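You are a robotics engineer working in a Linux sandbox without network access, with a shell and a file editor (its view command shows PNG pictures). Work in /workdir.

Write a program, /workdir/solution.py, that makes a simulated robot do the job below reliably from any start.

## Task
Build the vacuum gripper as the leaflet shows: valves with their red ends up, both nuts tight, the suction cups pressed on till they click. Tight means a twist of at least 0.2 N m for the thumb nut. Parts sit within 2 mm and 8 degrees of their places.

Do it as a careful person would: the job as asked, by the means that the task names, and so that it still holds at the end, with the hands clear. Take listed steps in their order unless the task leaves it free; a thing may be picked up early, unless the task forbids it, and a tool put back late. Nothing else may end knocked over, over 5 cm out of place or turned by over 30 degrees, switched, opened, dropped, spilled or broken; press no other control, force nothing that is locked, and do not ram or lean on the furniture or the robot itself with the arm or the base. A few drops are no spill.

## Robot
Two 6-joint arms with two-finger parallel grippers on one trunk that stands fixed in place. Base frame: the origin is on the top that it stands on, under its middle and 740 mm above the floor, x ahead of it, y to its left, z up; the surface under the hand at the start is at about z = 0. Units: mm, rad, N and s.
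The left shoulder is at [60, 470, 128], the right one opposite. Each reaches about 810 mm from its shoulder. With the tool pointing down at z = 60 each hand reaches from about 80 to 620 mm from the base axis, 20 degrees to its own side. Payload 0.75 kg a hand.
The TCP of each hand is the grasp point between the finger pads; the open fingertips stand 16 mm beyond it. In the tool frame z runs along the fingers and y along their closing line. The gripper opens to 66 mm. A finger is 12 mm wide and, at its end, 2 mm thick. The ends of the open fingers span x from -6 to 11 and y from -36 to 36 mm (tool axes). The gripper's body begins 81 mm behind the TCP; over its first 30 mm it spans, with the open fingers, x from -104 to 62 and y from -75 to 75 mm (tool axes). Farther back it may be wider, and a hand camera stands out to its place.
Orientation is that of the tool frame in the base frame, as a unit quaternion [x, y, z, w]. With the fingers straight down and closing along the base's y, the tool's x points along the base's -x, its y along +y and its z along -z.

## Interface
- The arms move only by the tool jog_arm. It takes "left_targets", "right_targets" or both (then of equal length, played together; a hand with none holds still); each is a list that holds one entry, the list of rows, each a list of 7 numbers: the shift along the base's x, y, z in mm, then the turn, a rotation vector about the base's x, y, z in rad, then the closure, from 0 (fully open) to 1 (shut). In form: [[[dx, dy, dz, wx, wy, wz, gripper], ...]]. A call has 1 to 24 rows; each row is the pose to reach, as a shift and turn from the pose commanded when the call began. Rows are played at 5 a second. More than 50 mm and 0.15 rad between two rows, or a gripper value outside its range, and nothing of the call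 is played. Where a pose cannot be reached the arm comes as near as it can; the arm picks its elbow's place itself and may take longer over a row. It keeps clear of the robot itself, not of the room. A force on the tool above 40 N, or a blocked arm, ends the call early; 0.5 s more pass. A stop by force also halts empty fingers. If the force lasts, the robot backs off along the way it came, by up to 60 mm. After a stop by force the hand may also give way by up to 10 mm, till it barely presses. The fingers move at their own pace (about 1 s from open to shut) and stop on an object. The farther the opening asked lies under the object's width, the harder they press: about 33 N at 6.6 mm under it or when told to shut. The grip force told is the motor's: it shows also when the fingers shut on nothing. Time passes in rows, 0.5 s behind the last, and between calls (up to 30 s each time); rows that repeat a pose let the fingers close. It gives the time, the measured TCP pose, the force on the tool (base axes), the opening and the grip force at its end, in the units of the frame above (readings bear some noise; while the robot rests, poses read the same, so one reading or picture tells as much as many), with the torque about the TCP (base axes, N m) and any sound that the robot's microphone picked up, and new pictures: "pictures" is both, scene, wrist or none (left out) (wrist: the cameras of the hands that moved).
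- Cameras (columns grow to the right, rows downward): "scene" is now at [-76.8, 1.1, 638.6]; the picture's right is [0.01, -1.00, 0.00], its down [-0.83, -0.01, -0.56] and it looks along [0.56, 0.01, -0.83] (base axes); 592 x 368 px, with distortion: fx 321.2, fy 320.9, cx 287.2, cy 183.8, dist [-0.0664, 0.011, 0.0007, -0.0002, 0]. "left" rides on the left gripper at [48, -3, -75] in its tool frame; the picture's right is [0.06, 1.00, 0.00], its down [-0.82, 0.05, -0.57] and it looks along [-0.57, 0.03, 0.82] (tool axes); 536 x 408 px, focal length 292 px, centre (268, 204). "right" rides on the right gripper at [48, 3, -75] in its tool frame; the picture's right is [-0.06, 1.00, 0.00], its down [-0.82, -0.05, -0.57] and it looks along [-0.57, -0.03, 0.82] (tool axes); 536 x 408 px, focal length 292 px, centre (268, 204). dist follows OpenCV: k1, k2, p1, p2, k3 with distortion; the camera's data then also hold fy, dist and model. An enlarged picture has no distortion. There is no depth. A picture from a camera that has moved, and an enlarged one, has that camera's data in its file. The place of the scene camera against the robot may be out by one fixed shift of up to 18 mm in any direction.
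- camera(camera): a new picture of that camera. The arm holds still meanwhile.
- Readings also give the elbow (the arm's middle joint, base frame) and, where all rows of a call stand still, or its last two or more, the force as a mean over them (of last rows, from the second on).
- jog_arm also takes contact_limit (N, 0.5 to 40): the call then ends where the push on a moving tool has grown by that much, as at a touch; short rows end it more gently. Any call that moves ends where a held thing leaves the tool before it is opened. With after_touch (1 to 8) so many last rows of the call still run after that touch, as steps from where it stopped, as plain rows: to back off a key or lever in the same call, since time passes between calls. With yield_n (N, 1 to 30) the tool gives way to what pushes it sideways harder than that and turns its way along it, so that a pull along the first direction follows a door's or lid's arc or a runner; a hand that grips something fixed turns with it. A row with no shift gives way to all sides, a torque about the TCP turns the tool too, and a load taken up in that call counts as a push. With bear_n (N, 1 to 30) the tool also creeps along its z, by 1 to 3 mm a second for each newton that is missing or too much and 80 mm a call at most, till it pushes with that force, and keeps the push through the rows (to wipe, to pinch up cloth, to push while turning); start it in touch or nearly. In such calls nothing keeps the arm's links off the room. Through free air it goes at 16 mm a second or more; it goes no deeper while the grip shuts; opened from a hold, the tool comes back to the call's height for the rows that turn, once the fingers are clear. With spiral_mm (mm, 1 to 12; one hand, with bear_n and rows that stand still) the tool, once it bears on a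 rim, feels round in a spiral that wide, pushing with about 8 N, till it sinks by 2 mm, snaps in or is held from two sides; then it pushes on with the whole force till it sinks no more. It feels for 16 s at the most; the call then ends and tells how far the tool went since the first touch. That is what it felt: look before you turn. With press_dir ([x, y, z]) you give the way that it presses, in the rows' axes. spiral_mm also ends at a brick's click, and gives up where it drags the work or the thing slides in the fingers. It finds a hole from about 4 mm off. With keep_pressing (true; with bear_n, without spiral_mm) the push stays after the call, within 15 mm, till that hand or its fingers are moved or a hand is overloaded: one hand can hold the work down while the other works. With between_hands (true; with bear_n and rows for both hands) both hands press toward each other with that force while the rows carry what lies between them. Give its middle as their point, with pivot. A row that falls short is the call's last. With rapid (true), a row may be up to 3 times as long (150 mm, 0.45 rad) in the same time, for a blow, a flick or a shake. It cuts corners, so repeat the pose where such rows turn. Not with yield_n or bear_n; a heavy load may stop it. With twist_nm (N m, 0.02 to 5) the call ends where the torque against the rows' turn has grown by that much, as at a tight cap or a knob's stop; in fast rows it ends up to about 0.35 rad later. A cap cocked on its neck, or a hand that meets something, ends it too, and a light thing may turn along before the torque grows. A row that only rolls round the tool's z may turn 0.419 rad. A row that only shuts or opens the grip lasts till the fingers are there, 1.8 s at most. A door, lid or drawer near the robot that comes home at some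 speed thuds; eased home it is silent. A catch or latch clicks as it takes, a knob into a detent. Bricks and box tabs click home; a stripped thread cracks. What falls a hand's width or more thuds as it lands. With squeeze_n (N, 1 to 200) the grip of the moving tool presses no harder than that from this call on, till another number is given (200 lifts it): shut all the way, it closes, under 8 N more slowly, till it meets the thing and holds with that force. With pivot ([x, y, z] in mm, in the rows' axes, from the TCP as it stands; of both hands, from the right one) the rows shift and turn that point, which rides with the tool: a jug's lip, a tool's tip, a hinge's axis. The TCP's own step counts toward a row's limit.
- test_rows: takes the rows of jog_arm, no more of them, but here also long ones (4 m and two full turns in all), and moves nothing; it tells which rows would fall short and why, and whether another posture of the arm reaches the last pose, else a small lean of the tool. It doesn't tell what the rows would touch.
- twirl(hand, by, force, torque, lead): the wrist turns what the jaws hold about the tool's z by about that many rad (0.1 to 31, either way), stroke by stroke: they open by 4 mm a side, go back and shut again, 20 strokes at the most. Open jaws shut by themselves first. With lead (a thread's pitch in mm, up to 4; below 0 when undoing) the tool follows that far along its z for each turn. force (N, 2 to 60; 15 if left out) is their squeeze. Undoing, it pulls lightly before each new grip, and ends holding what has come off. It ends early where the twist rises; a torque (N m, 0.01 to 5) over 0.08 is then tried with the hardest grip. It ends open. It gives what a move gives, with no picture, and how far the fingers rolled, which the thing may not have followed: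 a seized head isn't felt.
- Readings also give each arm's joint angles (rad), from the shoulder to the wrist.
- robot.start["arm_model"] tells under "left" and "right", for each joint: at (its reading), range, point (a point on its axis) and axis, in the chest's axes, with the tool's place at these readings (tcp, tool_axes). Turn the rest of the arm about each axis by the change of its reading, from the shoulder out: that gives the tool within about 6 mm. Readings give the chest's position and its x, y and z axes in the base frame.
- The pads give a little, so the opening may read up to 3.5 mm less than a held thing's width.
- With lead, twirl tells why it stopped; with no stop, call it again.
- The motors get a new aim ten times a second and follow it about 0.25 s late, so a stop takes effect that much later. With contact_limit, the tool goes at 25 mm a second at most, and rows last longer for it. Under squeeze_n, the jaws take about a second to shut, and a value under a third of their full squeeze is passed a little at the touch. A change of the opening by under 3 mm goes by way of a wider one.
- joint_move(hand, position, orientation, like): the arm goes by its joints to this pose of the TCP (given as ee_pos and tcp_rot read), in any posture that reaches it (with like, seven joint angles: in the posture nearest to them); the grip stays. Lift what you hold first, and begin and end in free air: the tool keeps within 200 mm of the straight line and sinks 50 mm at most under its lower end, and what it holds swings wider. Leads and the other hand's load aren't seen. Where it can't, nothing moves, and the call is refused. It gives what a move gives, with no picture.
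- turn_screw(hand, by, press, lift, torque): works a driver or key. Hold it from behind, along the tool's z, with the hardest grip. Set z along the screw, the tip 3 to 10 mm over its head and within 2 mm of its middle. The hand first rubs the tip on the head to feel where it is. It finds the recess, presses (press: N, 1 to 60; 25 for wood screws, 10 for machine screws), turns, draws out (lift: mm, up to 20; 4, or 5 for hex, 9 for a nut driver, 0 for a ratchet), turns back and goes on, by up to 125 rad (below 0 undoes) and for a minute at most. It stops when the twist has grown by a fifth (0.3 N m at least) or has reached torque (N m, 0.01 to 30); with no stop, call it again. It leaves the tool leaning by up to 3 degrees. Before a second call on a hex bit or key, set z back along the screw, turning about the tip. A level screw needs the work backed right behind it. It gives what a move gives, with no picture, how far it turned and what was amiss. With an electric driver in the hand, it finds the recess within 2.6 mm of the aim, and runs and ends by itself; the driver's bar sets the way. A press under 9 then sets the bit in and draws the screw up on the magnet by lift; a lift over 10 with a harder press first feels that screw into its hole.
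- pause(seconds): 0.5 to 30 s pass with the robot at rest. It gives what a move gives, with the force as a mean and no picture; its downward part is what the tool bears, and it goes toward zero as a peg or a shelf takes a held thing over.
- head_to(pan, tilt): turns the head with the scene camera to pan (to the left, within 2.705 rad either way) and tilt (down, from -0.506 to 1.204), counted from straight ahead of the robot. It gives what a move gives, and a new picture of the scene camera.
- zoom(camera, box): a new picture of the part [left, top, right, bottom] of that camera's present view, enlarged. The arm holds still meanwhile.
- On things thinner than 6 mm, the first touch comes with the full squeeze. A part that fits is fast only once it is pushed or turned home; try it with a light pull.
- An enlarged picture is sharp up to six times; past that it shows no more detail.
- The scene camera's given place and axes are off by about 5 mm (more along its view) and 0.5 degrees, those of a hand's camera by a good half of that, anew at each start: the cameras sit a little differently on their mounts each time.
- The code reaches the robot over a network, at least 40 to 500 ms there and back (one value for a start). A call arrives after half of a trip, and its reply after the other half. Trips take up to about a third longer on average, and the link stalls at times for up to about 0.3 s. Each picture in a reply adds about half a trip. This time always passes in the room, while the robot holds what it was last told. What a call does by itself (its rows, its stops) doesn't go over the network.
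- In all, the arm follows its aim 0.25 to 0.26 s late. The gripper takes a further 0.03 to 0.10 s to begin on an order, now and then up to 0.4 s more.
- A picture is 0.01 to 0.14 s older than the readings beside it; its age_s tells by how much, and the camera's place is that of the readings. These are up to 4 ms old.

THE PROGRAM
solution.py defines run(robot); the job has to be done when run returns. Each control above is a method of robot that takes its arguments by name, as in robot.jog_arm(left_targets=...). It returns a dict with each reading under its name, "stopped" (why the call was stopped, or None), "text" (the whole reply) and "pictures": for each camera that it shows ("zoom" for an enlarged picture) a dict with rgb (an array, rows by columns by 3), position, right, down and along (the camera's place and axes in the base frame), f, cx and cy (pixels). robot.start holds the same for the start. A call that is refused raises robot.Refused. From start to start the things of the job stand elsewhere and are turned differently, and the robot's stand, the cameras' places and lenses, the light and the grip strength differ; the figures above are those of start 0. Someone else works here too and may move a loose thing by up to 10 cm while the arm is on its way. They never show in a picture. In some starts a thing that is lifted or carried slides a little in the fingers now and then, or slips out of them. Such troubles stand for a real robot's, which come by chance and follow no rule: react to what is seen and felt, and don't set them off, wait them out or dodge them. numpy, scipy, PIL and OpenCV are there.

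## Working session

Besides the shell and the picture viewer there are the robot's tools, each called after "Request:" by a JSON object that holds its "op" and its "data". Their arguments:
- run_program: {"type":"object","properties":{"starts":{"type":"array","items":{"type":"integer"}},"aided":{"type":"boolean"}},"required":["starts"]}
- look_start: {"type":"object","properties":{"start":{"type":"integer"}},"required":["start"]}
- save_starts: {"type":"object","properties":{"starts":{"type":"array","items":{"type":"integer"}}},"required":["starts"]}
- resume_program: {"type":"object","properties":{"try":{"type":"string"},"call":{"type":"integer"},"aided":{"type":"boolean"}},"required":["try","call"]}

Start 0 reads:
time_s: 0.0
left_ee_pos: [305.7, 178.2, 292.2]
left_tcp_rot: [0.002, 1.0, 0.006, -0.004]
left_ft_force: [0.3, 0.8, -0.5]
left_moment: [0.01, 0.01, 0.01]
left_gripper_width: 66.0
left_finger_force: 0.0
left_joint angles: [0.871, 0.113, 0.0, 1.211, 0.0, 1.831, 0.867]
left_elbow: [119.9, 399.0, 419.2]
right_ee_pos: [273.3, -91.6, 215.3]
right_tcp_rot: [-0.003, 1.0, -0.007, -0.004]
right_ft_force: [-1.1, 0.6, 0.3]
right_moment: [0.01, 0.01, 0.01]
right_gripper_width: 66.0
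right_finger_force: 0.1
right_joint angles: [1.058, 0.271, 0.0, 1.253, 0.0, 1.634, 1.052]
right_elbow: [127.9, -350.1, 401.0]
chest position: [-0.2, 0.2, 128.0]
chest axes: [[1.0, 0.0, 0.0], [0.0, 1.0, 0.0], [0.0, 0.0, 1.0]]
head pan, tilt: [0.014, 0.976]
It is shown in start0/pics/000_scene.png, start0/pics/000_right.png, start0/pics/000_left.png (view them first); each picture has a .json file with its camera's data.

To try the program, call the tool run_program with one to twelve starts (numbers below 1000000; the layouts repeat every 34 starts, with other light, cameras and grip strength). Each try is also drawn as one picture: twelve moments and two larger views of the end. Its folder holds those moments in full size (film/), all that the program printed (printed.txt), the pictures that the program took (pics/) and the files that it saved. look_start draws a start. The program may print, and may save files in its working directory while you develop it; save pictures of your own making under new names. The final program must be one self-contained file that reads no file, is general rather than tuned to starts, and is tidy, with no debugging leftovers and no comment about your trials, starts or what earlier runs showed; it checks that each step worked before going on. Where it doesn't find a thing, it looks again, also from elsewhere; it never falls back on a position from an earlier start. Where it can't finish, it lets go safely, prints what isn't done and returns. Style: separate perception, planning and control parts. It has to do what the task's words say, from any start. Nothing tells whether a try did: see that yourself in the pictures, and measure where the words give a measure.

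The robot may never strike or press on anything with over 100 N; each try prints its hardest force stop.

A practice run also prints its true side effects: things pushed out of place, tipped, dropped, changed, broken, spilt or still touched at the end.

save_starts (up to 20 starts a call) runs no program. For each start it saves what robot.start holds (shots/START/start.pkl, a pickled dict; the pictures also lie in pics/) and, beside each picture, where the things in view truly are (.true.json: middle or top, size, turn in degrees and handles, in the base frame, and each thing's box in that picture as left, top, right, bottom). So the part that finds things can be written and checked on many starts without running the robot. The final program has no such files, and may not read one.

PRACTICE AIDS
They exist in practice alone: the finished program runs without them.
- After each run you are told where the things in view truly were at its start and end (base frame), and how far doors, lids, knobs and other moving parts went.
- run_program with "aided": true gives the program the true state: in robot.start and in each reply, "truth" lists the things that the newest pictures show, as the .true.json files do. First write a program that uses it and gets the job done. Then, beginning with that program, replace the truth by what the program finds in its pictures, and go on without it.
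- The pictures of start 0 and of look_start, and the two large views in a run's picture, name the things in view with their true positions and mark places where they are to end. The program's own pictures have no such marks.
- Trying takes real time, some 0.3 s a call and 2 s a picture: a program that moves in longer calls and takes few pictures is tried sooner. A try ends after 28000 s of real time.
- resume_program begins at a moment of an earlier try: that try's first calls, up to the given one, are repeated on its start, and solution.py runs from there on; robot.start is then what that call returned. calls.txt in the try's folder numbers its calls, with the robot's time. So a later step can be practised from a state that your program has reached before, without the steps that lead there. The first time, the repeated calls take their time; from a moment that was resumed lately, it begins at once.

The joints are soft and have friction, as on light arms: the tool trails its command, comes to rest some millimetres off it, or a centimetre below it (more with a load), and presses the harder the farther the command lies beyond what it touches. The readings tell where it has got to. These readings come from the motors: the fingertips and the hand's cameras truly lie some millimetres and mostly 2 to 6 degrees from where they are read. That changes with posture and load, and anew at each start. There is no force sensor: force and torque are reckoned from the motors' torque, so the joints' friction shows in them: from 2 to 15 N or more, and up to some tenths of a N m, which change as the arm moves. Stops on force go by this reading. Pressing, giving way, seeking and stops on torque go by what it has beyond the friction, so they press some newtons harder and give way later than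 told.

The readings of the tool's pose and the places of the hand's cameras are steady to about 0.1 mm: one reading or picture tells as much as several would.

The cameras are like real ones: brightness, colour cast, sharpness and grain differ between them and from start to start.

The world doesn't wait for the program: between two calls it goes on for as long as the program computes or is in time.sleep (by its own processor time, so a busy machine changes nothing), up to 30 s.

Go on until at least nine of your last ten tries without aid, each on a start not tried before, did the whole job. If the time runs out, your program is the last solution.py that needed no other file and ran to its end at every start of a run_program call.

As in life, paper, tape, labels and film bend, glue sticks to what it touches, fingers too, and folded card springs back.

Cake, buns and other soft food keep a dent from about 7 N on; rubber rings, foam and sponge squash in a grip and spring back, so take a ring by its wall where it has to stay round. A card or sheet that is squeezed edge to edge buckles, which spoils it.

```bash
cd /workdir; ls -laR . | head -50; cat start0/pics/*.json
```

```text
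.:
total 16
drwxr-xr-x  4 agent agent 4096 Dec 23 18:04 .
drwxr-xr-x 22 root  root  4096 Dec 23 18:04 ..
drwxr-xr-x  2 agent agent 4096 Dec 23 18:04 pics
drwxr-xr-x  3 agent agent 4096 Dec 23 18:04 start0

./pics:
total 8
drwxr-xr-x 2 agent agent 4096 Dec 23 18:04 .
drwxr-xr-x 4 agent agent 4096 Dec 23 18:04 ..

./start0:
total 12
drwxr-xr-x 3 agent agent 4096 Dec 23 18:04 .
drwxr-xr-x 4 agent agent 4096 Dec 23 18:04 ..
drwxr-xr-x 2 agent agent 4096 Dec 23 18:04 pics

./start0/pics:
total 964
drwxr-xr-x 2 agent agent   4096 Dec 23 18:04 .
drwxr-xr-x 3 agent agent   4096 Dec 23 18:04 ..
-rw-r--r-- 1 agent agent    195 Jan  1  1970 000_left.json
-rw-r--r-- 1 agent agent 311415 Jan  1  1970 000_left.png
-rw-r--r-- 1 agent agent    195 Jan  1  1970 000_right.json
-rw-r--r-- 1 agent agent 289247 Jan  1  1970 000_right.png
-rw-r--r-- 1 agent agent    271 Jan  1  1970 000_scene.json
-rw-r--r-- 1 agent agent 357252 Jan  1  1970 000_scene.png
{"position": [258.2, 175.6, 368.4], "right": [-0.0575, 0.9983, 0.0119], "down": [0.8219, 0.0406, 0.5682], "along": [0.5668, 0.0424, -0.8227], "f": 292.5, "cx": 268.0, "cy": 204.0, "age_s": 0.038}{"position": [226.0, -89.1, 291.6], "right": [0.0537, 0.9984, -0.0147], "down": [0.8213, -0.0358, 0.5693], "along": [0.5678, -0.0426, -0.822], "f": 292.5, "cx": 268.0, "cy": 204.0, "age_s": 0.03}{"position": [-76.8, 1.1, 638.6], "right": [0.0135, -0.9999, 0.0], "down": [-0.8283, -0.0112, -0.5602], "along": [0.5601, 0.0076, -0.8284], "f": 321.2, "cx": 287.2, "cy": 183.8, "fy": 320.9, "dist": [-0.0664, 0.011, 0.0007, -0.0002, 0], "model": "radial", "age_s": 0.012}
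```

View /workdir/start0/pics/000_scene.png

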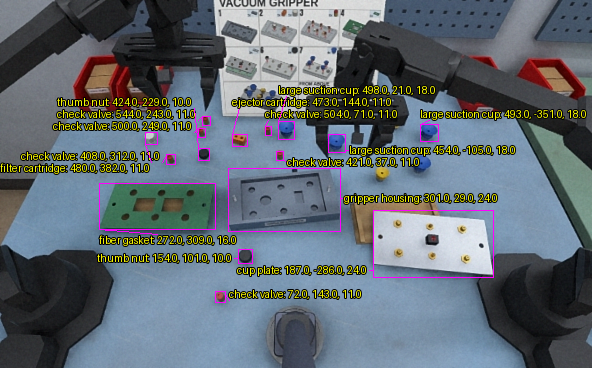

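View /workdir/start0/pics/000_right.png

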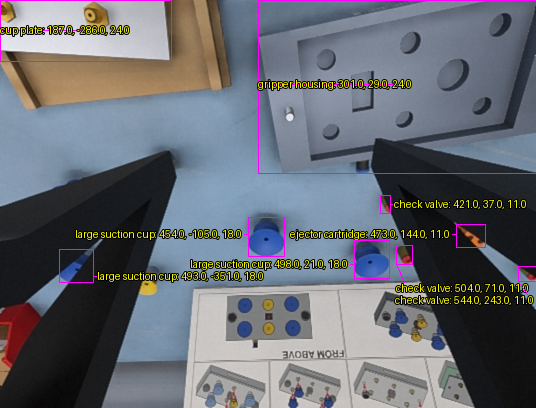

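View /workdir/start0/pics/000_left.png

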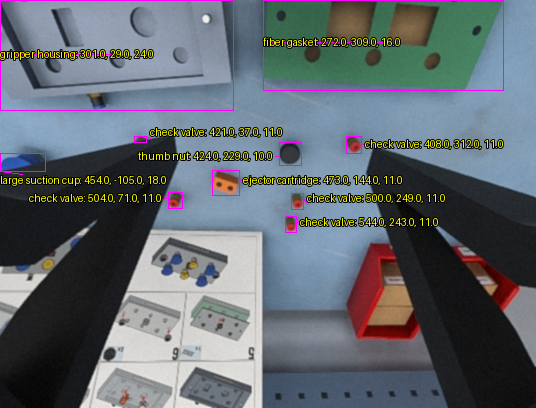

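Request:
{"op": "save_starts", "data": {"starts": [0,1,2,3,4,5,6,7,8,9,10,11,12,13,14,15,16,17,18,19]}}

```text
shots/0: start.pkl, pics/000_scene.true.json, pics/000_right.true.json, pics/000_left.true.json
shots/1: start.pkl, pics/000_scene.true.json, pics/000_right.true.json, pics/000_left.true.json
shots/2: start.pkl, pics/000_scene.true.json, pics/000_right.true.json, pics/000_left.true.json
shots/3: start.pkl, pics/000_scene.true.json, pics/000_right.true.json, pics/000_left.true.json
shots/4: start.pkl, pics/000_scene.true.json, pics/000_right.true.json, pics/000_left.true.json
shots/5: start.pkl, pics/000_scene.true.json, pics/000_right.true.json, pics/000_left.true.json
shots/6: start.pkl, pics/000_scene.true.json, pics/000_right.true.json, pics/000_left.true.json
shots/7: start.pkl, pics/000_scene.true.json, pics/000_right.true.json, pics/000_left.true.json
shots/8: start.pkl, pics/000_scene.true.json, pics/000_right.true.json, pics/000_left.true.json
shots/9: start.pkl, pics/000_scene.true.json, pics/000_right.true.json, pics/000_left.true.json
shots/10: start.pkl, pics/000_scene.true.json, pics/000_right.true.json, pics/000_left.true.json
shots/11: start.pkl, pics/000_scene.true.json, pics/000_right.true.json, pics/000_left.true.json
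shots/12: start.pkl, pics/000_scene.true.json, pics/000_right.true.json, pics/000_left.true.json
shots/13: start.pkl, pics/000_scene.true.json, pics/000_right.true.json, pics/000_left.true.json
shots/14: start.pkl, pics/000_scene.true.json, pics/000_right.true.json, pics/000_left.true.json
shots/15: start.pkl, pics/000_scene.true.json, pics/000_right.true.json, pics/000_left.true.json
shots/16: start.pkl, pics/000_scene.true.json, pics/000_right.true.json, pics/000_left.true.json
shots/17: start.pkl, pics/000_scene.true.json, pics/000_right.true.json, pics/000_left.true.json
shots/18: start.pkl, pics/000_scene.true.json, pics/000_right.true.json, pics/000_left.true.json
shots/19: start.pkl, pics/000_scene.true.json, pics/000_right.true.json, pics/000_left.true.json
```

```bash
cd /workdir; nproc; free -g; python3 -c "
import numpy, scipy, cv2, PIL, sys; print(sys.version, numpy.__version__, scipy.__version__, cv2.__version__, PIL.__version__)"; pip list 2>/dev/null
```

```text
2
               total        used        free      shared  buff/cache   available
Mem:               3           0           3           0           0           3
Swap:              0           0           0
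3.13.15 (main, Aug  5 2026, 12:25:43) [GCC 15.3.0] 2.3.5 1.16.1 4.12.0 12.3.0
```

```bash
cd /workdir; ls -R shots/0; cat shots/0/pics/000_scene.true.json; python3 -c "
import pickle
d=pickle.load(open('shots/0/start.pkl','rb'))
for k,v in d.items():
    if k=='pictures':
        for c,p in v.items(): print(c,{a:(b if a!='rgb' else b.shape) for a,b in p.items()})
    else: print(k,repr(v))
"
```

```text
shots/0:
pics
start.pkl

shots/0/pics:
000_left.json
000_left.png
000_left.true.json
000_right.json
000_right.png
000_right.true.json
000_scene.json
000_scene.png
000_scene.true.json
{"time_s": 0.0, "things": [{"name": "gripper housing", "centre": [301.0, 29.0, 24.0], "size": [240.0, 140.0, 47.0], "yaw": -83.0, "tilt": 0, "foot_top_z": [0.0, 47.0], "box": [228, 168, 340, 231]}, {"name": "check valve", "centre": [500.0, 249.0, 11.0], "size": [15.0, 15.0, 22.0], "yaw": -127.0, "tilt": 0, "foot_top_z": [0.0, 22.0], "box": [198, 128, 205, 137]}, {"name": "check valve", "centre": [421.0, 37.0, 11.0], "size": [15.0, 15.0, 22.0], "yaw": 100.0, "tilt": 0, "foot_top_z": [0.0, 22.0], "box": [276, 151, 283, 160]}, {"name": "check valve", "centre": [504.0, 71.0, 11.0], "size": [15.0, 15.0, 22.0], "yaw": -6.0, "tilt": 0, "foot_top_z": [0.0, 22.0], "box": [265, 126, 271, 135]}, {"name": "check valve", "centre": [72.0, 143.0, 11.0], "size": [15.0, 15.0, 22.0], "yaw": -35.0, "tilt": 0, "foot_top_z": [0.0, 22.0], "box": [215, 291, 225, 302]}, {"name": "check valve", "centre": [544.0, 243.0, 11.0], "size": [15.0, 15.0, 22.0], "yaw": -18.0, "tilt": 0, "foot_top_z": [0.0, 22.0], "box": [202, 116, 210, 125]}, {"name": "check valve", "centre": [408.0, 312.0, 11.0], "size": [15.0, 15.0, 22.0], "yaw": 34.0, "tilt": 0, "foot_top_z": [0.0, 22.0], "box": [166, 154, 175, 164]}, {"name": "filter cartridge",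 "centre": [480.0, 382.0, 11.0], "size": [25.0, 25.0, 22.0], "yaw": 17.0, "tilt": 0, "foot_top_z": [0.0, 22.0], "box": [145, 132, 157, 144]}, {"name": "ejector cartridge", "centre": [473.0, 144.0, 11.0], "size": [18.0, 32.0, 22.0], "yaw": -20.0, "tilt": 0, "foot_top_z": [0.0, 22.0], "box": [232, 134, 247, 146]}, {"name": "fiber gasket", "centre": [272.0, 309.0, 16.0], "size": [240.0, 120.0, 3.0], "yaw": -90.0, "tilt": 0, "foot_top_z": [14.0, 17.0], "box": [99, 183, 215, 229]}, {"name": "cup plate", "centre": [187.0, -286.0, 24.0], "size": [240.0, 120.0, 24.0], "yaw": 83.0, "tilt": 7, "foot_top_z": [0.0, 47.0], "box": [373, 210, 493, 277]}, {"name": "thumb nut", "centre": [154.0, 101.0, 10.0], "size": [27.0, 27.0, 20.0], "yaw": -130.0, "tilt": 0, "foot_top_z": [0.0, 20.0], "box": [238, 249, 252, 263]}, {"name": "thumb nut", "centre": [424.0, 229.0, 10.0], "size": [27.0, 27.0, 20.0], "yaw": -137.0, "tilt": 0, "foot_top_z": [0.0, 20.0], "box": [198, 148, 209, 160]}, {"name": "large suction cup", "centre": [454.0, -105.0, 18.0], "size": [42.0, 40.0, 36.0], "yaw": -79.0, "tilt": 0, "foot_top_z": [0.0, 36.0], "box": [328, 134, 345, 152]}, {"name": "large suction cup", "centre": [498.0, 21.0, 18.0], "size": [42.0, 40.0, 36.0], "yaw": -4.0, "tilt": 0, "foot_top_z": [0.0, 36.0], "box": [278, 121, 294, 139]}, {"name": "large suction cup", "centre": [493.0, -351.0, 18.0], "size": [42.0, 40.0, 36.0], "yaw": -65.0, "tilt": 0, "foot_top_z": [0.0, 36.0], "box": [420, 124, 438, 141]}]}stopped None
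text 'time_s: 0.0\nleft_ee_pos: [305.7, 178.2, 292.2]\nleft_tcp_rot: [0.002, 1.0, 0.006, -0.004]\nleft_ft_force: [0.3, 0.8, -0.5]\nleft_moment: [0.01, 0.01, 0.01]\nleft_gripper_width: 66.0\nleft_finger_force: 0.0\nleft_joint angles: [0.871, 0.113, 0.0, 1.211, 0.0, 1.831, 0.867]\nleft_elbow: [119.9, 399.0, 419.2]\nright_ee_pos: [273.3, -91.6, 215.3]\nright_tcp_rot: [-0.003, 1.0, -0.007, -0.004]\nright_ft_force: [-1.1, 0.6, 0.3]\nright_moment: [0.01, 0.01, 0.01]\nright_gripper_width: 66.0\nright_finger_force: 0.1\nright_joint angles: [1.058, 0.271, 0.0, 1.253, 0.0, 1.634, 1.052]\nright_elbow: [127.9, -350.1, 401.0]\nchest position: [-0.2, 0.2, 128.0]\nchest axes: [[1.0, 0.0, 0.0], [0.0, 1.0, 0.0], [0.0, 0.0, 1.0]]\nhead pan, tilt: [0.014, 0.976]'
time_s 0.0
left_ee_pos [305.7, 178.2, 292.2]
left_tcp_rot [0.002, 1.0, 0.006, -0.004]
left_ft_force [0.3, 0.8, -0.5]
left_moment [0.01, 0.01, 0.01]
left_gripper_width 66.0
left_finger_force 0.0
left_joint angles [0.871, 0.113, 0.0, 1.211, 0.0, 1.831, 0.867]
left_elbow [119.9, 399.0, 419.2]
right_ee_pos [273.3, -91.6, 215.3]
right_tcp_rot [-0.003, 1.0, -0.007, -0.004]
right_ft_force [-1.1, 0.6, 0.3]
right_moment [0.01, 0.01, 0.01]
right_gripper_width 66.0
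right_finger_force 0.1
right_joint angles [1.058, 0.271, 0.0, 1.253, 0.0, 1.634, 1.052]
right_elbow [127.9, -350.1, 401.0]
chest position [-0.2, 0.2, 128.0]
chest axes [[1.0, 0.0, 0.0], [0.0, 1.0, 0.0], [0.0, 0.0, 1.0]]
head pan, tilt [0.014, 0.976]
scene {'position': array([-76.8,   1.1, 638.6]), 'right': array([ 0.0135, -0.9999,  0.    ]), 'down': array([-0.8283, -0.0112, -0.5602]), 'along': array([ 0.5601,  0.0076, -0.8284]), 'f': 321.2, 'cx': 287.2, 'cy': 183.8, 'fy': 320.9, 'dist': array([-0.0664,  0.011 ,  0.0007, -0.0002,  0.    ]), 'model': 'radial', 'age_s': 0.012, 'rgb': (368, 592, 3)}
right {'position': array([226. , -89.1, 291.6]), 'right': array([ 0.0537,  0.9984, -0.0147]), 'down': array([ 0.8213, -0.0358,  0.5693]), 'along': array([ 0.5678, -0.0426, -0.822 ]), 'f': 292.5, 'cx': 268.0, 'cy': 204.0, 'age_s': 0.03, 'rgb': (408, 536, 3)}
left {'position': array([258.2, 175.6, 368.4]), 'right': array([-0.0575,  0.9983,  0.0119]), 'down': array([0.8219, 0.0406, 0.5682]), 'along': array([ 0.5668,  0.0424, -0.8227]), 'f': 292.5, 'cx': 268.0, 'cy': 204.0, 'age_s': 0.038, 'rgb': (408, 536, 3)}
arm_model {'left': {'at': [0.87127, 0.11432, 0.0, 1.21143, -0.00052, 1.8312, 0.86725], 'range': [[-3.05433, 3.05433], [-1.81514, 1.22173], [0.0, 0.0], [0.03491, 3.10669], [-3.05433, 3.05433], [-1.8326, 2.19911], [-3.05433, 3.05433]], 'point': [[60.0, 470.0, -48.0], [60.0, 470.0, 0.0], [60.0, 470.0, 0.0], [120.1, 398.6, 291.3], [245.1, 250.1, 339.8], [307.5, 175.9, 364.1], [306.5, 177.1, 259.3]], 'axis': [[0.0, 0.0, -1.0], [0.7651, 0.6439, 0.0], [0.0, 0.0, 0.0], [0.7651, 0.6439, 0.0], [-0.6247, 0.7423, -0.2426], [0.765, 0.644, 0.0006], [0.0094, -0.0121, 0.9999]], 'slides': [False, False, False, False, False, False, False], 'tcp': [305.7, 178.3, 164.3], 'tool_axes': [[-1.0, 0.0031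, 0.0087], [0.0032, 0.9999, 0.0121], [-0.0086, 0.0121, -0.9999]]}, 'right': {'at': [1.05767, 0.27088, 0.0, 1.25367, 0.00052, 1.63276, 1.05156], 'range': [[-3.05433, 3.05433], [-1.81514, 1.22173], [0.0, 0.0], [0.03491, 3.10669], [-3.05433, 3.05433], [-1.8326, 2.19911], [-3.05433, 3.05433]], 'point': [[60.0, -470.0, -48.0], [60.0, -470.0, 0.0], [60.0, -470.0, 0.0], [127.6, -350.1, 273.2], [225.7, -176.0, 282.4], [274.7, -89.0, 287.0], [273.9, -90.4, 182.3]], 'axis': [[0.0, 0.0, 1.0], [-0.8712, 0.4909, 0.0], [0.0, 0.0, 0.0], [-0.8712, 0.4909, 0.0], [0.4904, 0.8703, 0.0463], [-0.8712, 0.4909, 0.0004], [-0.0081, -0.0135, -0.9999]], 'slides': [False, False, False, False, False, False, False], 'tcp': [273.2, -91.7, 87.3], 'tool_axes': [[-1.0, -0.0052, 0.0074], [-0.0053, 0.9999, -0.0134], [-0.0073, -0.0135, -0.9999]]}}
```

```bash
cd /workdir; cat > solution.py <<'EOF'
import numpy as np, pickle
def run(robot):
    print(robot.start.keys())
    print(robot.start.get('truth'))
    r = robot.head_to(pan=0.0, tilt=0.6)
    print(r['text'])
    r = robot.zoom(camera='scene', box=[200,60,380,260])
    print(r['text'], {k:v for k,v in r['pictures']['zoom'].items() if k!='rgb'}, r['pictures']['zoom']['rgb'].shape)
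    r = robot.head_to(pan=0.0, tilt=0.976)
    for box in ([220,155,350,240],[90,170,220,240],[345,190,500,285],[140,105,300,170],[270,110,450,190]):
        r = robot.zoom(camera='scene', box=box)
        print(r['text'], {k:v for k,v in r['pictures']['zoom'].items() if k!='rgb'}, r['pictures']['zoom']['rgb'].shape)
    r = robot.zoom(camera='right', box=[180,270,480,408])
    r = robot.zoom(camera='right', box=[250,0,536,190])
    print(r)
EOF
```

```text
(no output)
```

Request:
{"op": "run_program", "data": {"starts": [0], "aided": true}}

```text
start 0: the program ran to its end; ended at 5 s after 10 calls; force stops 0; side effects: none; picture: runs/002_start0/film.png
truly, at the start (base frame, mm): gripper housing middle [301.0, 29.0, 24.0], turned -83.0 degrees; check valve middle [500.0, 249.0, 11.0], turned -127.0 degrees; check valve middle [421.0, 37.0, 11.0], turned 100.0 degrees; check valve middle [504.0, 71.0, 11.0], turned -6.0 degrees; check valve middle [72.0, 143.0, 11.0], turned -35.0 degrees; check valve middle [544.0, 243.0, 11.0], turned -18.0 degrees; check valve middle [408.0, 312.0, 11.0], turned 34.0 degrees; filter cartridge middle [480.0, 382.0, 11.0], turned 17.0 degrees; ejector cartridge middle [473.0, 144.0, 11.0], turned -20.0 degrees; fiber gasket middle [272.0, 309.0, 16.0], turned -90.0 degrees; cup plate middle [187.0, -286.0, 24.0], turned 83.0 degrees; thumb nut middle [154.0, 101.0, 10.0], turned -130.0 degrees; thumb nut middle [424.0, 229.0, 10.0], turned -137.0 degrees; large suction cup middle [454.0, -105.0, 18.0], turned -79.0 degrees; large suction cup middle [498.0, 21.0, 18.0], turned -4.0 degrees; large suction cup middle [493.0, -351.0, 18.0], turned -65.0 degrees
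truly, at the end (base frame, mm): gripper housing middle [301.0, 29.0, 24.0], turned -83.0 degrees; check valve middle [500.0, 249.0, 11.0], turned -127.0 degrees; check valve middle [421.0, 37.0, 11.0], turned 100.0 degrees; check valve middle [504.0, 71.0, 11.0], turned -6.0 degrees; check valve middle [72.0, 143.0, 11.0], turned -35.0 degrees; check valve middle [544.0, 243.0, 11.0], turned -18.0 degrees; check valve middle [408.0, 312.0, 11.0], turned 34.0 degrees; filter cartridge middle [480.0, 382.0, 11.0], turned 17.0 degrees; ejector cartridge middle [473.0, 144.0, 11.0], turned -20.0 degrees; fiber gasket middle [272.0, 309.0, 16.0], turned -90.0 degrees; cup plate middle [187.0, -286.0, 24.0], turned 83.0 degrees; thumb nut middle [154.0, 101.0, 10.0], turned -130.0 degrees; thumb nut middle [424.0, 229.0, 10.0], turned -137.0 degrees; large suction cup middle [454.0, -105.0, 18.0], turned -79.0 degrees; large suction cup middle [498.0, 21.0, 18.0], turned -4.0 degrees; large suction cup middle [493.0, -351.0, 18.0], turned -65.0 degrees
'size': [25.0, 25.0, 22.0], 'yaw': 17.0, 'tilt': 0, 'foot_top_z': [0.0, 22.0]}, {'name': 'ejector cartridge', 'centre': [473.0, 144.0, 11.0], 'size': [18.0, 32.0, 22.0], 'yaw': -20.0, 'tilt': 0, 'foot_top_z': [0.0, 22.0]}, {'name': 'fiber gasket', 'centre': [272.0, 309.0, 16.0], 'size': [240.0, 120.0, 3.0], 'yaw': -90.0, 'tilt': 0, 'foot_top_z': [14.0, 17.0]}, {'name': 'cup plate', 'centre': [187.0, -286.0, 24.0], 'size': [240.0, 120.0, 24.0], 'yaw': 83.0, 'tilt': 7, 'foot_top_z': [0.0, 47.0]}, {'name': 'thumb nut', 'centre': [154.0, 101.0, 10.0], 'size': [27.0, 27.0, 20.0], 'yaw': -130.0, 'tilt': 0, 'foot_top_z': [0.0, 20.0]}, {'name': 'thumb nut', 'centre': [424.0, 229.0, 10.0], 'size': [27.0, 27.0, 20.0], 'yaw': -137.0, 'tilt':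 0, 'foot_top_z': [0.0, 20.0]}, {'name': 'large suction cup', 'centre': [454.0, -105.0, 18.0], 'size': [42.0, 40.0, 36.0], 'yaw': -79.0, 'tilt': 0, 'foot_top_z': [0.0, 36.0]}, {'name': 'large suction cup', 'centre': [498.0, 21.0, 18.0], 'size': [42.0, 40.0, 36.0], 'yaw': -4.0, 'tilt': 0, 'foot_top_z': [0.0, 36.0]}, {'name': 'large suction cup', 'centre': [493.0, -351.0, 18.0], 'size': [42.0, 40.0, 36.0], 'yaw': -65.0, 'tilt': 0, 'foot_top_z': [0.0, 36.0]}], 'pictures': {'zoom': {'position': array([226. , -89.1, 291.6]), 'right': array([ 0.0537,  0.9984, -0.0148]), 'down': array([ 0.8214, -0.0358,  0.5691]), 'along': array([ 0.5677, -0.0427, -0.8221]), 'f': 548.2, 'cx': 33.7, 'cy': 382.3, 'age_s': 0.031, 'rgb': array([[[106, 127, 149],
        [108, 128, 149],
        [106, 125, 146],
        ...,
        [ 88,  98, 111],
        [ 85,  94, 109],
        [ 87,  93, 110]],

       [[106, 124, 146],
        [102, 122, 142],
        [102, 120, 141],
        ...,
        [ 89,  97, 111],
        [ 86,  94, 109],
        [ 85,  92, 109]],

       [[104, 122, 142],
        [101, 121, 138],
        [100, 119, 137],
        ...,
        [ 87,  95, 109],
        [ 86,  93, 109],
        [ 85,  94, 109]],

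       ...,

       [[100, 124, 145],
        [ 99, 123, 145],
        [ 97, 120, 142],
        ...,
        [ 21,  24,  29],
        [ 20,  23,  27],
        [ 21,  24,  28]],

       [[ 98, 122, 144],
        [ 96, 120, 141],
        [ 95, 118, 140],
        ...,
        [ 21,  24,  27],
        [ 20,  23,  26],
        [ 21,  22,  26]],

       [[102, 123, 147],
        [100, 122, 145],
        [ 97, 120, 142],
        ...,
        [ 21,  24,  27],
        [ 20,  24,  27],
        [ 21,  21,  26]]], shape=(408, 536, 3), dtype=uint8)}}}
```

```bash
cd /workdir; ls -R runs/002_start0; cat runs/002_start0/calls.txt; head -c 5000 runs/002_start0/printed.txt
```

```text
runs/002_start0:
calls.txt
film
film.png
pics
printed.txt
solution.py

runs/002_start0/film:
00_0s.png
01_0s.png
02_1s.png
03_1s.png
04_1s.png
05_1s.png
06_3s.png
07_3s.png
08_3s.png
09_3s.png
10_5s.png
11_5s.png

runs/002_start0/pics:
000_left.json
000_left.png
000_right.json
000_right.png
000_scene.json
000_scene.png
001_scene.json
001_scene.png
002_zoom.json
002_zoom.png
003_scene.json
003_scene.png
004_zoom.json
004_zoom.png
005_zoom.json
005_zoom.png
006_zoom.json
006_zoom.png
007_zoom.json
007_zoom.png
008_zoom.json
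008_zoom.png
009_zoom.json
009_zoom.png
010_zoom.json
010_zoom.png
1 1.4 s head_to
2 1.6 s zoom
3 3.1 s head_to
4 3.3 s zoom
5 3.5 s zoom
6 3.8 s zoom
7 4.0 s zoom
8 4.3 s zoom
9 4.5 s zoom
10 4.8 s zoom
dict_keys(['stopped', 'text', 'time_s', 'left_ee_pos', 'left_tcp_rot', 'left_ft_force', 'left_moment', 'left_gripper_width', 'left_finger_force', 'left_joint angles', 'left_elbow', 'right_ee_pos', 'right_tcp_rot', 'right_ft_force', 'right_moment', 'right_gripper_width', 'right_finger_force', 'right_joint angles', 'right_elbow', 'chest position', 'chest axes', 'head pan, tilt', 'truth', 'pictures', 'arm_model'])
[{'name': 'gripper housing', 'centre': [301.0, 29.0, 24.0], 'size': [240.0, 140.0, 47.0], 'yaw': -83.0, 'tilt': 0, 'foot_top_z': [0.0, 47.0]}, {'name': 'check valve', 'centre': [500.0, 249.0, 11.0], 'size': [15.0, 15.0, 22.0], 'yaw': -127.0, 'tilt': 0, 'foot_top_z': [0.0, 22.0]}, {'name': 'check valve', 'centre': [421.0, 37.0, 11.0], 'size': [15.0, 15.0, 22.0], 'yaw': 100.0, 'tilt': 0, 'foot_top_z': [0.0, 22.0]}, {'name': 'check valve', 'centre': [504.0, 71.0, 11.0], 'size': [15.0, 15.0, 22.0], 'yaw': -6.0, 'tilt': 0, 'foot_top_z': [0.0, 22.0]}, {'name': 'check valve', 'centre': [72.0, 143.0, 11.0], 'size': [15.0, 15.0, 22.0], 'yaw': -35.0, 'tilt': 0, 'foot_top_z': [0.0, 22.0]}, {'name': 'check valve', 'centre': [544.0, 243.0, 11.0], 'size': [15.0, 15.0, 22.0], 'yaw': -18.0, 'tilt': 0, 'foot_top_z': [0.0, 22.0]}, {'name': 'check valve', 'centre': [408.0, 312.0, 11.0], 'size': [15.0, 15.0, 22.0], 'yaw': 34.0, 'tilt': 0, 'foot_top_z': [0.0, 22.0]}, {'name': 'filter cartridge', 'centre': [480.0, 382.0, 11.0], 'size': [25.0, 25.0, 22.0], 'yaw': 17.0, 'tilt': 0, 'foot_top_z': [0.0, 22.0]}, {'name': 'ejector cartridge', 'centre': [473.0, 144.0, 11.0], 'size': [18.0, 32.0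, 22.0], 'yaw': -20.0, 'tilt': 0, 'foot_top_z': [0.0, 22.0]}, {'name': 'fiber gasket', 'centre': [272.0, 309.0, 16.0], 'size': [240.0, 120.0, 3.0], 'yaw': -90.0, 'tilt': 0, 'foot_top_z': [14.0, 17.0]}, {'name': 'cup plate', 'centre': [187.0, -286.0, 24.0], 'size': [240.0, 120.0, 24.0], 'yaw': 83.0, 'tilt': 7, 'foot_top_z': [0.0, 47.0]}, {'name': 'thumb nut', 'centre': [154.0, 101.0, 10.0], 'size': [27.0, 27.0, 20.0], 'yaw': -130.0, 'tilt': 0, 'foot_top_z': [0.0, 20.0]}, {'name': 'thumb nut', 'centre': [424.0, 229.0, 10.0], 'size': [27.0, 27.0, 20.0], 'yaw': -137.0, 'tilt': 0, 'foot_top_z': [0.0, 20.0]}, {'name': 'large suction cup', 'centre': [454.0, -105.0, 18.0], 'size': [42.0, 40.0, 36.0], 'yaw': -79.0, 'tilt': 0, 'foot_top_z': [0.0, 36.0]}, {'name': 'large suction cup', 'centre': [498.0, 21.0, 18.0], 'size': [42.0, 40.0, 36.0], 'yaw': -4.0, 'tilt': 0, 'foot_top_z': [0.0, 36.0]}, {'name': 'large suction cup', 'centre': [493.0, -351.0, 18.0], 'size': [42.0, 40.0, 36.0], 'yaw': -65.0, 'tilt': 0, 'foot_top_z': [0.0, 36.0]}]
time_s: 1.4
left_ee_pos: [305.6, 178.1, 292.2]
left_tcp_rot: [0.002, 1.0, 0.005, -0.005]
left_ft_force: [0.9, -0.4, 0.7]
left_moment: [0.08, 0.01, 0.0]
left_gripper_width: 66.0
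left_finger_force: 0.1
left_joint angles: [0.871, 0.113, 0.0, 1.211, 0.002, 1.831, 0.867]
left_elbow: [119.9, 399.0, 419.2]
right_ee_pos: [273.3, -91.6, 215.3]
right_tcp_rot: [-0.003, 1.0, -0.007, -0.004]
right_ft_force: [1.0, 1.0, -0.5]
right_moment: [0.01, -0.04, 0.0]
right_gripper_width: 66.0
right_finger_force: 0.2
right_joint angles: [1.058, 0.271, 0.0, 1.253, 0.0, 1.634, 1.052]
right_elbow: [127.9, -350.1, 401.0]
chest position: [-0.2, 0.2, 128.0]
chest axes: [[1.0, 0.0, 0.0], [0.0, 1.0, 0.0], [0.0, 0.0, 1.0]]
head pan, tilt: [0.0, 0.6]
1.84 times; it has an f, cx and cy of its own {'position': array([-53.8,   0. , 674.5]), 'right': array([ 0., -1.,  0.]), 'down': array([-0.5655,  0.    , -0.8248]), 'along': array([ 0.8248,  0.    , -0.5655]), 'f': 590.8, 'cx': 290.5, 'cy': 231.6, 'age_s': 0.042} (373, 592, 3)
4.37 times; it has an f, cx and cy of its own {'position': array([-76.7,   0. , 638.6]), 'right': array([ 0., -1.,  0.]), 'down': array([-0.8283,  0.    , -0.5603]), 'along': array([ 0.5603,  0.    , -0.8283]), 'f': 1402.8, 'cx': 305.6, 'cy': 126.3, 'age_s': 0.035} (373, 592, 3)
4.39 times; it has an f, cx and cy of its own {'position': array([-76.7,   0. , 638.6]), 'right': array([ 0., -1.,  0.]), 'down': array([-0.8283,  0.    , -0.5603]), 'along': array([ 0.5603,  0.    , -0.8283]), 'f': 1408.8, 'cx': 887.5, 'cy': 91.4, 'age_s': 0.042} (373, 592, 3)
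3.64 times; it has an f, cx and cy of its own {'position': array([-76.7,   0. , 638.6]), 'right': array([ 0., -1.,  0.]), 'down': array([-0.8283,  0.    , -0.5603]), 'along': array([ 0.5603,  0.    , -0.8283]), 'f': 1170.4, 'cx': -211.3, 'cy': -15.7, 'age_s': 0.027} (373, 592, 3)
3.64 times; it has an f, cx and cy of its own {'position': array([-76.7,   0. , 638.6]), 'right': array([ 0., -1.,  0.]), 'down': array([-0.8283,  0.    , -0.5603]), 'along': array([ 0.5603,  0.    , -0.8283]), 'f': 1168.5, 'cx': 545.2, 'cy': 357.8, 'age_s': 0.024} (373, 592, 3)
3.23 times; it has an f, cx and cy of its own {'position': array([-76.7,   0. , 638.6]), 'right': array([ 0., -1.,  0.]), 'down': array([-0.8283,  0.    , -0.5603]), 'along': array([ 0.5603,  0.    , -0.8283]), 'f': 1036.2, 'cx': 55.6, '
```

View /workdir/runs/002_start0/film.png

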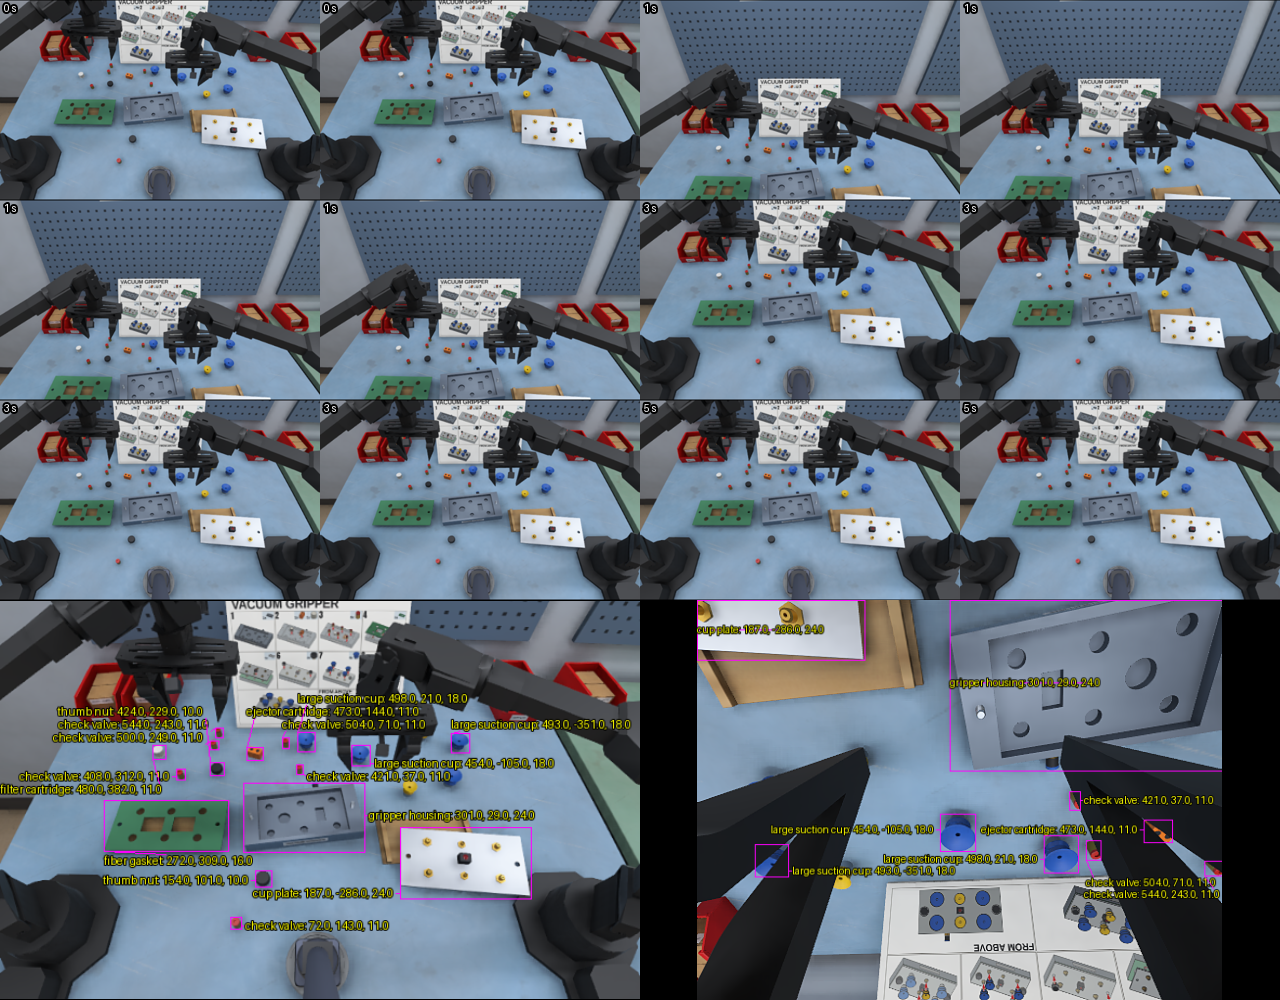

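```bash
cd /workdir; mkdir -p tools v; cat > tools/mont.py <<'EOF'
import sys, numpy as np
from PIL import Image, ImageDraw
def mont(files, out, cols=2, scale=1.0, labels=True):
    ims=[Image.open(f).convert('RGB') if isinstance(f,str) else Image.fromarray(f) for f in files]
    if scale!=1: ims=[i.resize((int(i.width*scale),int(i.height*scale)),Image.LANCZOS) for i in ims]
    w=max(i.width for i in ims); h=max(i.height for i in ims)
    rows=(len(ims)+cols-1)//cols
    M=Image.new('RGB',(w*cols,h*rows))
    d=ImageDraw.Draw(M)
    for k,i in enumerate(ims):
        M.paste(i,((k%cols)*w,(k//cols)*h))
        if labels and isinstance(files[k],str):
            p=files[k].split('/')
            d.text(((k%cols)*w+3,(k//cols)*h+3),(p[-3] if len(p)>2 else '')+' '+p[-1],fill=(255,255,0))
    M.save(out)
if __name__=='__main__':
    mont(sys.argv[4:], sys.argv[1], int(sys.argv[2]), float(sys.argv[3]))
EOF
python3 tools/mont.py v/a.png 2 1.2 runs/002_start0/pics/0{02,04,05,06,07,08,09,10}_zoom.png
```

```text
(no output)
```

View /workdir/v/a.png

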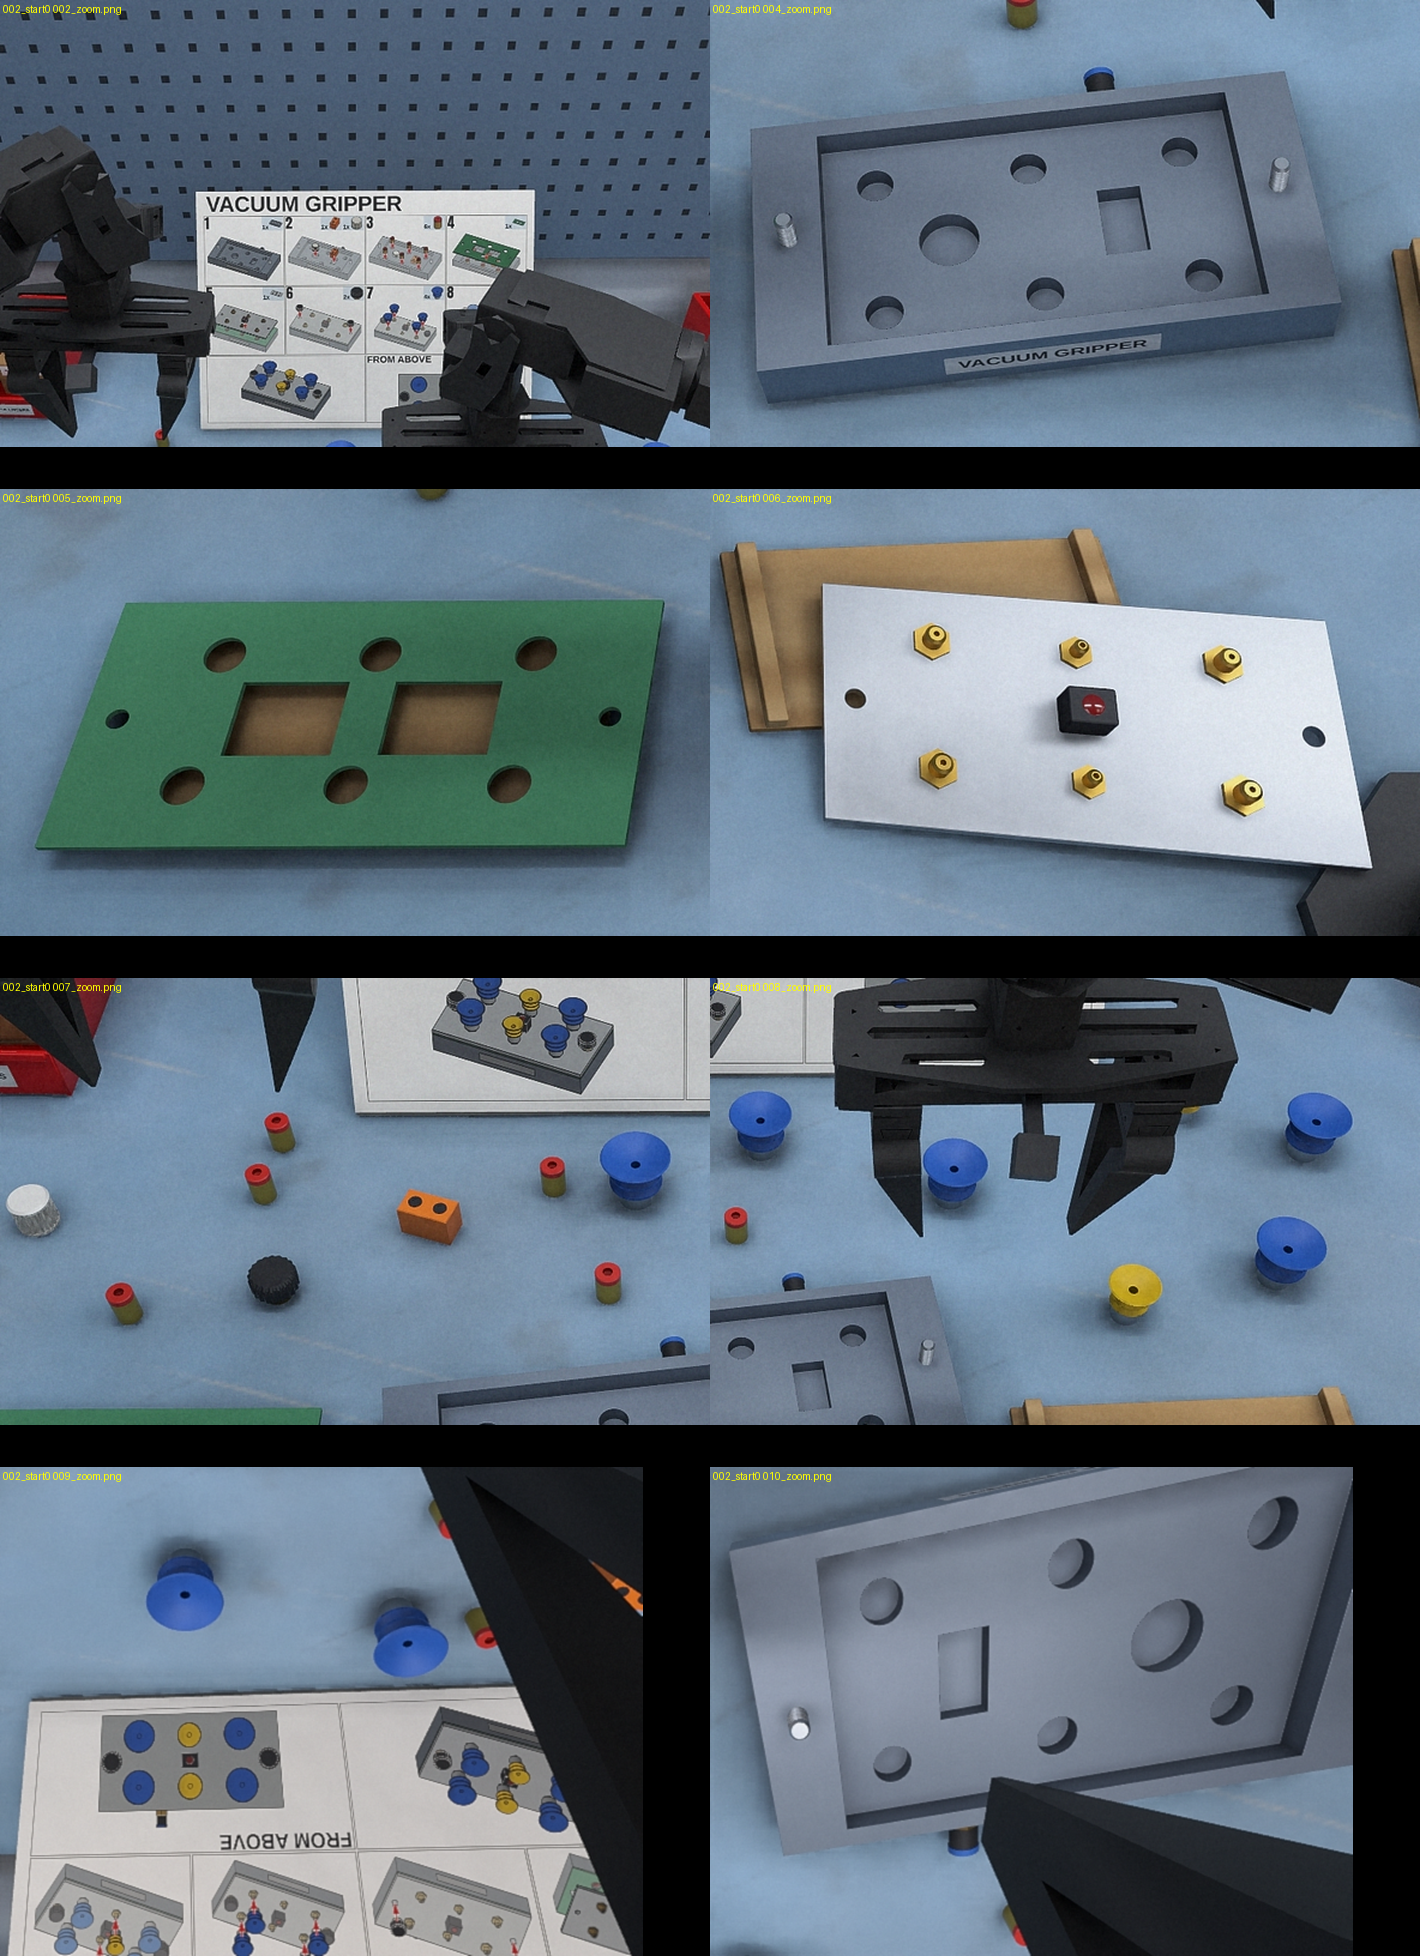

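```bash
cd /workdir; python3 tools/mont.py v/a.png 3 1.0 shots/{1,2,3,4,5,6,7,8,9,10,11,12}/pics/000_scene.png; python3 - <<'EOF'
import json
for s in range(20):
    d=json.load(open(f'/workdir/shots/{s}/pics/000_scene.true.json'))
    print(s, len(d['things']), [(t['name'][:8],t['centre'],t['yaw'],t['tilt']) for t in d['things'] if t['name'] in('gripper housing','fiber gasket','cup plate')], set(t['name'] for t in d['things'])-{'gripper housing','fiber gasket','cup plate','check valve','thumb nut','large suction cup','filter cartridge','ejector cartridge'})
EOF
```

```text
0 16 [('gripper ', [301.0, 29.0, 24.0], -83.0, 0), ('fiber ga', [272.0, 309.0, 16.0], -90.0, 0), ('cup plat', [187.0, -286.0, 24.0], 83.0, 7)] set()
1 16 [('gripper ', [290.0, -40.0, 24.0], -90.0, 0), ('fiber ga', [291.0, 255.0, 16.0], -94.0, 0), ('cup plat', [344.0, -346.0, 26.0], -96.0, 0)] set()
2 16 [('gripper ', [277.0, -30.0, 24.0], -90.0, 0), ('fiber ga', [209.0, 267.0, 16.0], -70.0, 0), ('cup plat', [140.0, -280.0, 22.0], 5.0, 5)] set()
3 16 [('gripper ', [290.0, 60.0, 24.0], -90.0, 0), ('fiber ga', [218.0, 345.0, 16.0], -74.0, 0), ('cup plat', [179.0, -252.0, 26.0], -114.0, 0)] set()
4 16 [('gripper ', [201.0, -1.0, 24.0], 177.0, 0), ('fiber ga', [175.0, 244.0, 16.0], -91.0, 0), ('cup plat', [304.0, -305.0, 26.0], -91.0, 0)] set()
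5 16 [('gripper ', [240.0, 10.0, 24.0], -90.0, 0), ('fiber ga', [241.0, 270.0, 16.0], -92.0, 0), ('cup plat', [252.0, -266.0, 26.0], -87.0, 0)] set()
6 16 [('gripper ', [245.0, -42.0, 24.0], 65.0, 0), ('fiber ga', [288.0, 240.0, 16.0], -92.0, 0), ('cup plat', [322.0, -348.0, 26.0], -77.0, 0)] set()
7 16 [('gripper ', [263.0, -39.0, 24.0], -108.0, 0), ('fiber ga', [285.0, 245.0, 16.0], -90.0, 0), ('cup plat', [299.0, -417.0, 26.0], 123.0, 6)] set()
8 16 [('gripper ', [204.0, -43.0, 24.0], 115.0, 0), ('fiber ga', [196.0, 269.0, 16.0], -108.0, 0), ('cup plat', [235.0, -340.0, 26.0], -98.0, 0)] set()
9 16 [('gripper ', [196.0, -84.0, 24.0], -5.0, 0), ('fiber ga', [278.0, 265.0, 16.0], -101.0, 0), ('cup plat', [317.0, -422.0, 26.0], -110.0, 0)] set()
10 16 [('gripper ', [240.0, 69.0, 24.0], -99.0, 0), ('fiber ga', [270.0, 366.0, 16.0], -96.0, 0), ('cup plat', [167.0, -220.0, 20.0], 67.0, 4)] set()
11 16 [('gripper ', [165.0, 66.0, 24.0], 84.0, 0), ('fiber ga', [279.0, 359.0, 16.0], -83.0, 0), ('cup plat', [157.0, -256.0, 21.0], 9.0, 5)] set()
12 16 [('gripper ', [254.0, -42.0, 24.0], 15.0, 0), ('fiber ga', [282.0, 225.0, 16.0], -90.0, 0), ('cup plat', [163.0, -289.0, 21.0], 150.0, 4)] set()
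13 16 [('gripper ', [223.0, -52.0, 24.0], -173.0, 0), ('fiber ga', [293.0, 281.0, 16.0], -88.0, 0), ('cup plat', [230.0, -306.0, 24.0], -123.0, 7)] set()
14 16 [('gripper ', [274.0, 57.0, 24.0], -106.0, 0), ('fiber ga', [290.0, 367.0, 16.0], -87.0, 0), ('cup plat', [104.0, -281.0, 23.0], 174.0, 7)] set()
15 16 [('gripper ', [220.0, -67.0, 24.0], -88.0, 0), ('fiber ga', [229.0, 259.0, 16.0], -92.0, 0), ('cup plat', [235.0, -325.0, 26.0], -90.0, 0)] set()
16 16 [('gripper ', [233.0, 40.0, 24.0], 55.0, 0), ('fiber ga', [285.0, 345.0, 16.0], -90.0, 0), ('cup plat', [158.0, -208.0, 17.0], -6.0, 0)] set()
17 16 [('gripper ', [234.0, 71.0, 24.0], -7.0, 0), ('fiber ga', [373.0, 328.0, 16.0], -96.0, 0), ('cup plat', [77.0, -246.0, 21.0], 139.0, 4)] set()
18 16 [('gripper ', [178.0, -9.0, 24.0], -107.0, 0), ('fiber ga', [211.0, 300.0, 16.0], -93.0, 0), ('cup plat', [268.0, -320.0, 26.0], -84.0, 0)] set()
19 16 [('gripper ', [315.0, 71.0, 24.0], -93.0, 0), ('fiber ga', [285.0, 345.0, 16.0], -90.0, 0), ('cup plat', [172.0, -253.0, 20.0], -30.0, 4)] set()
```

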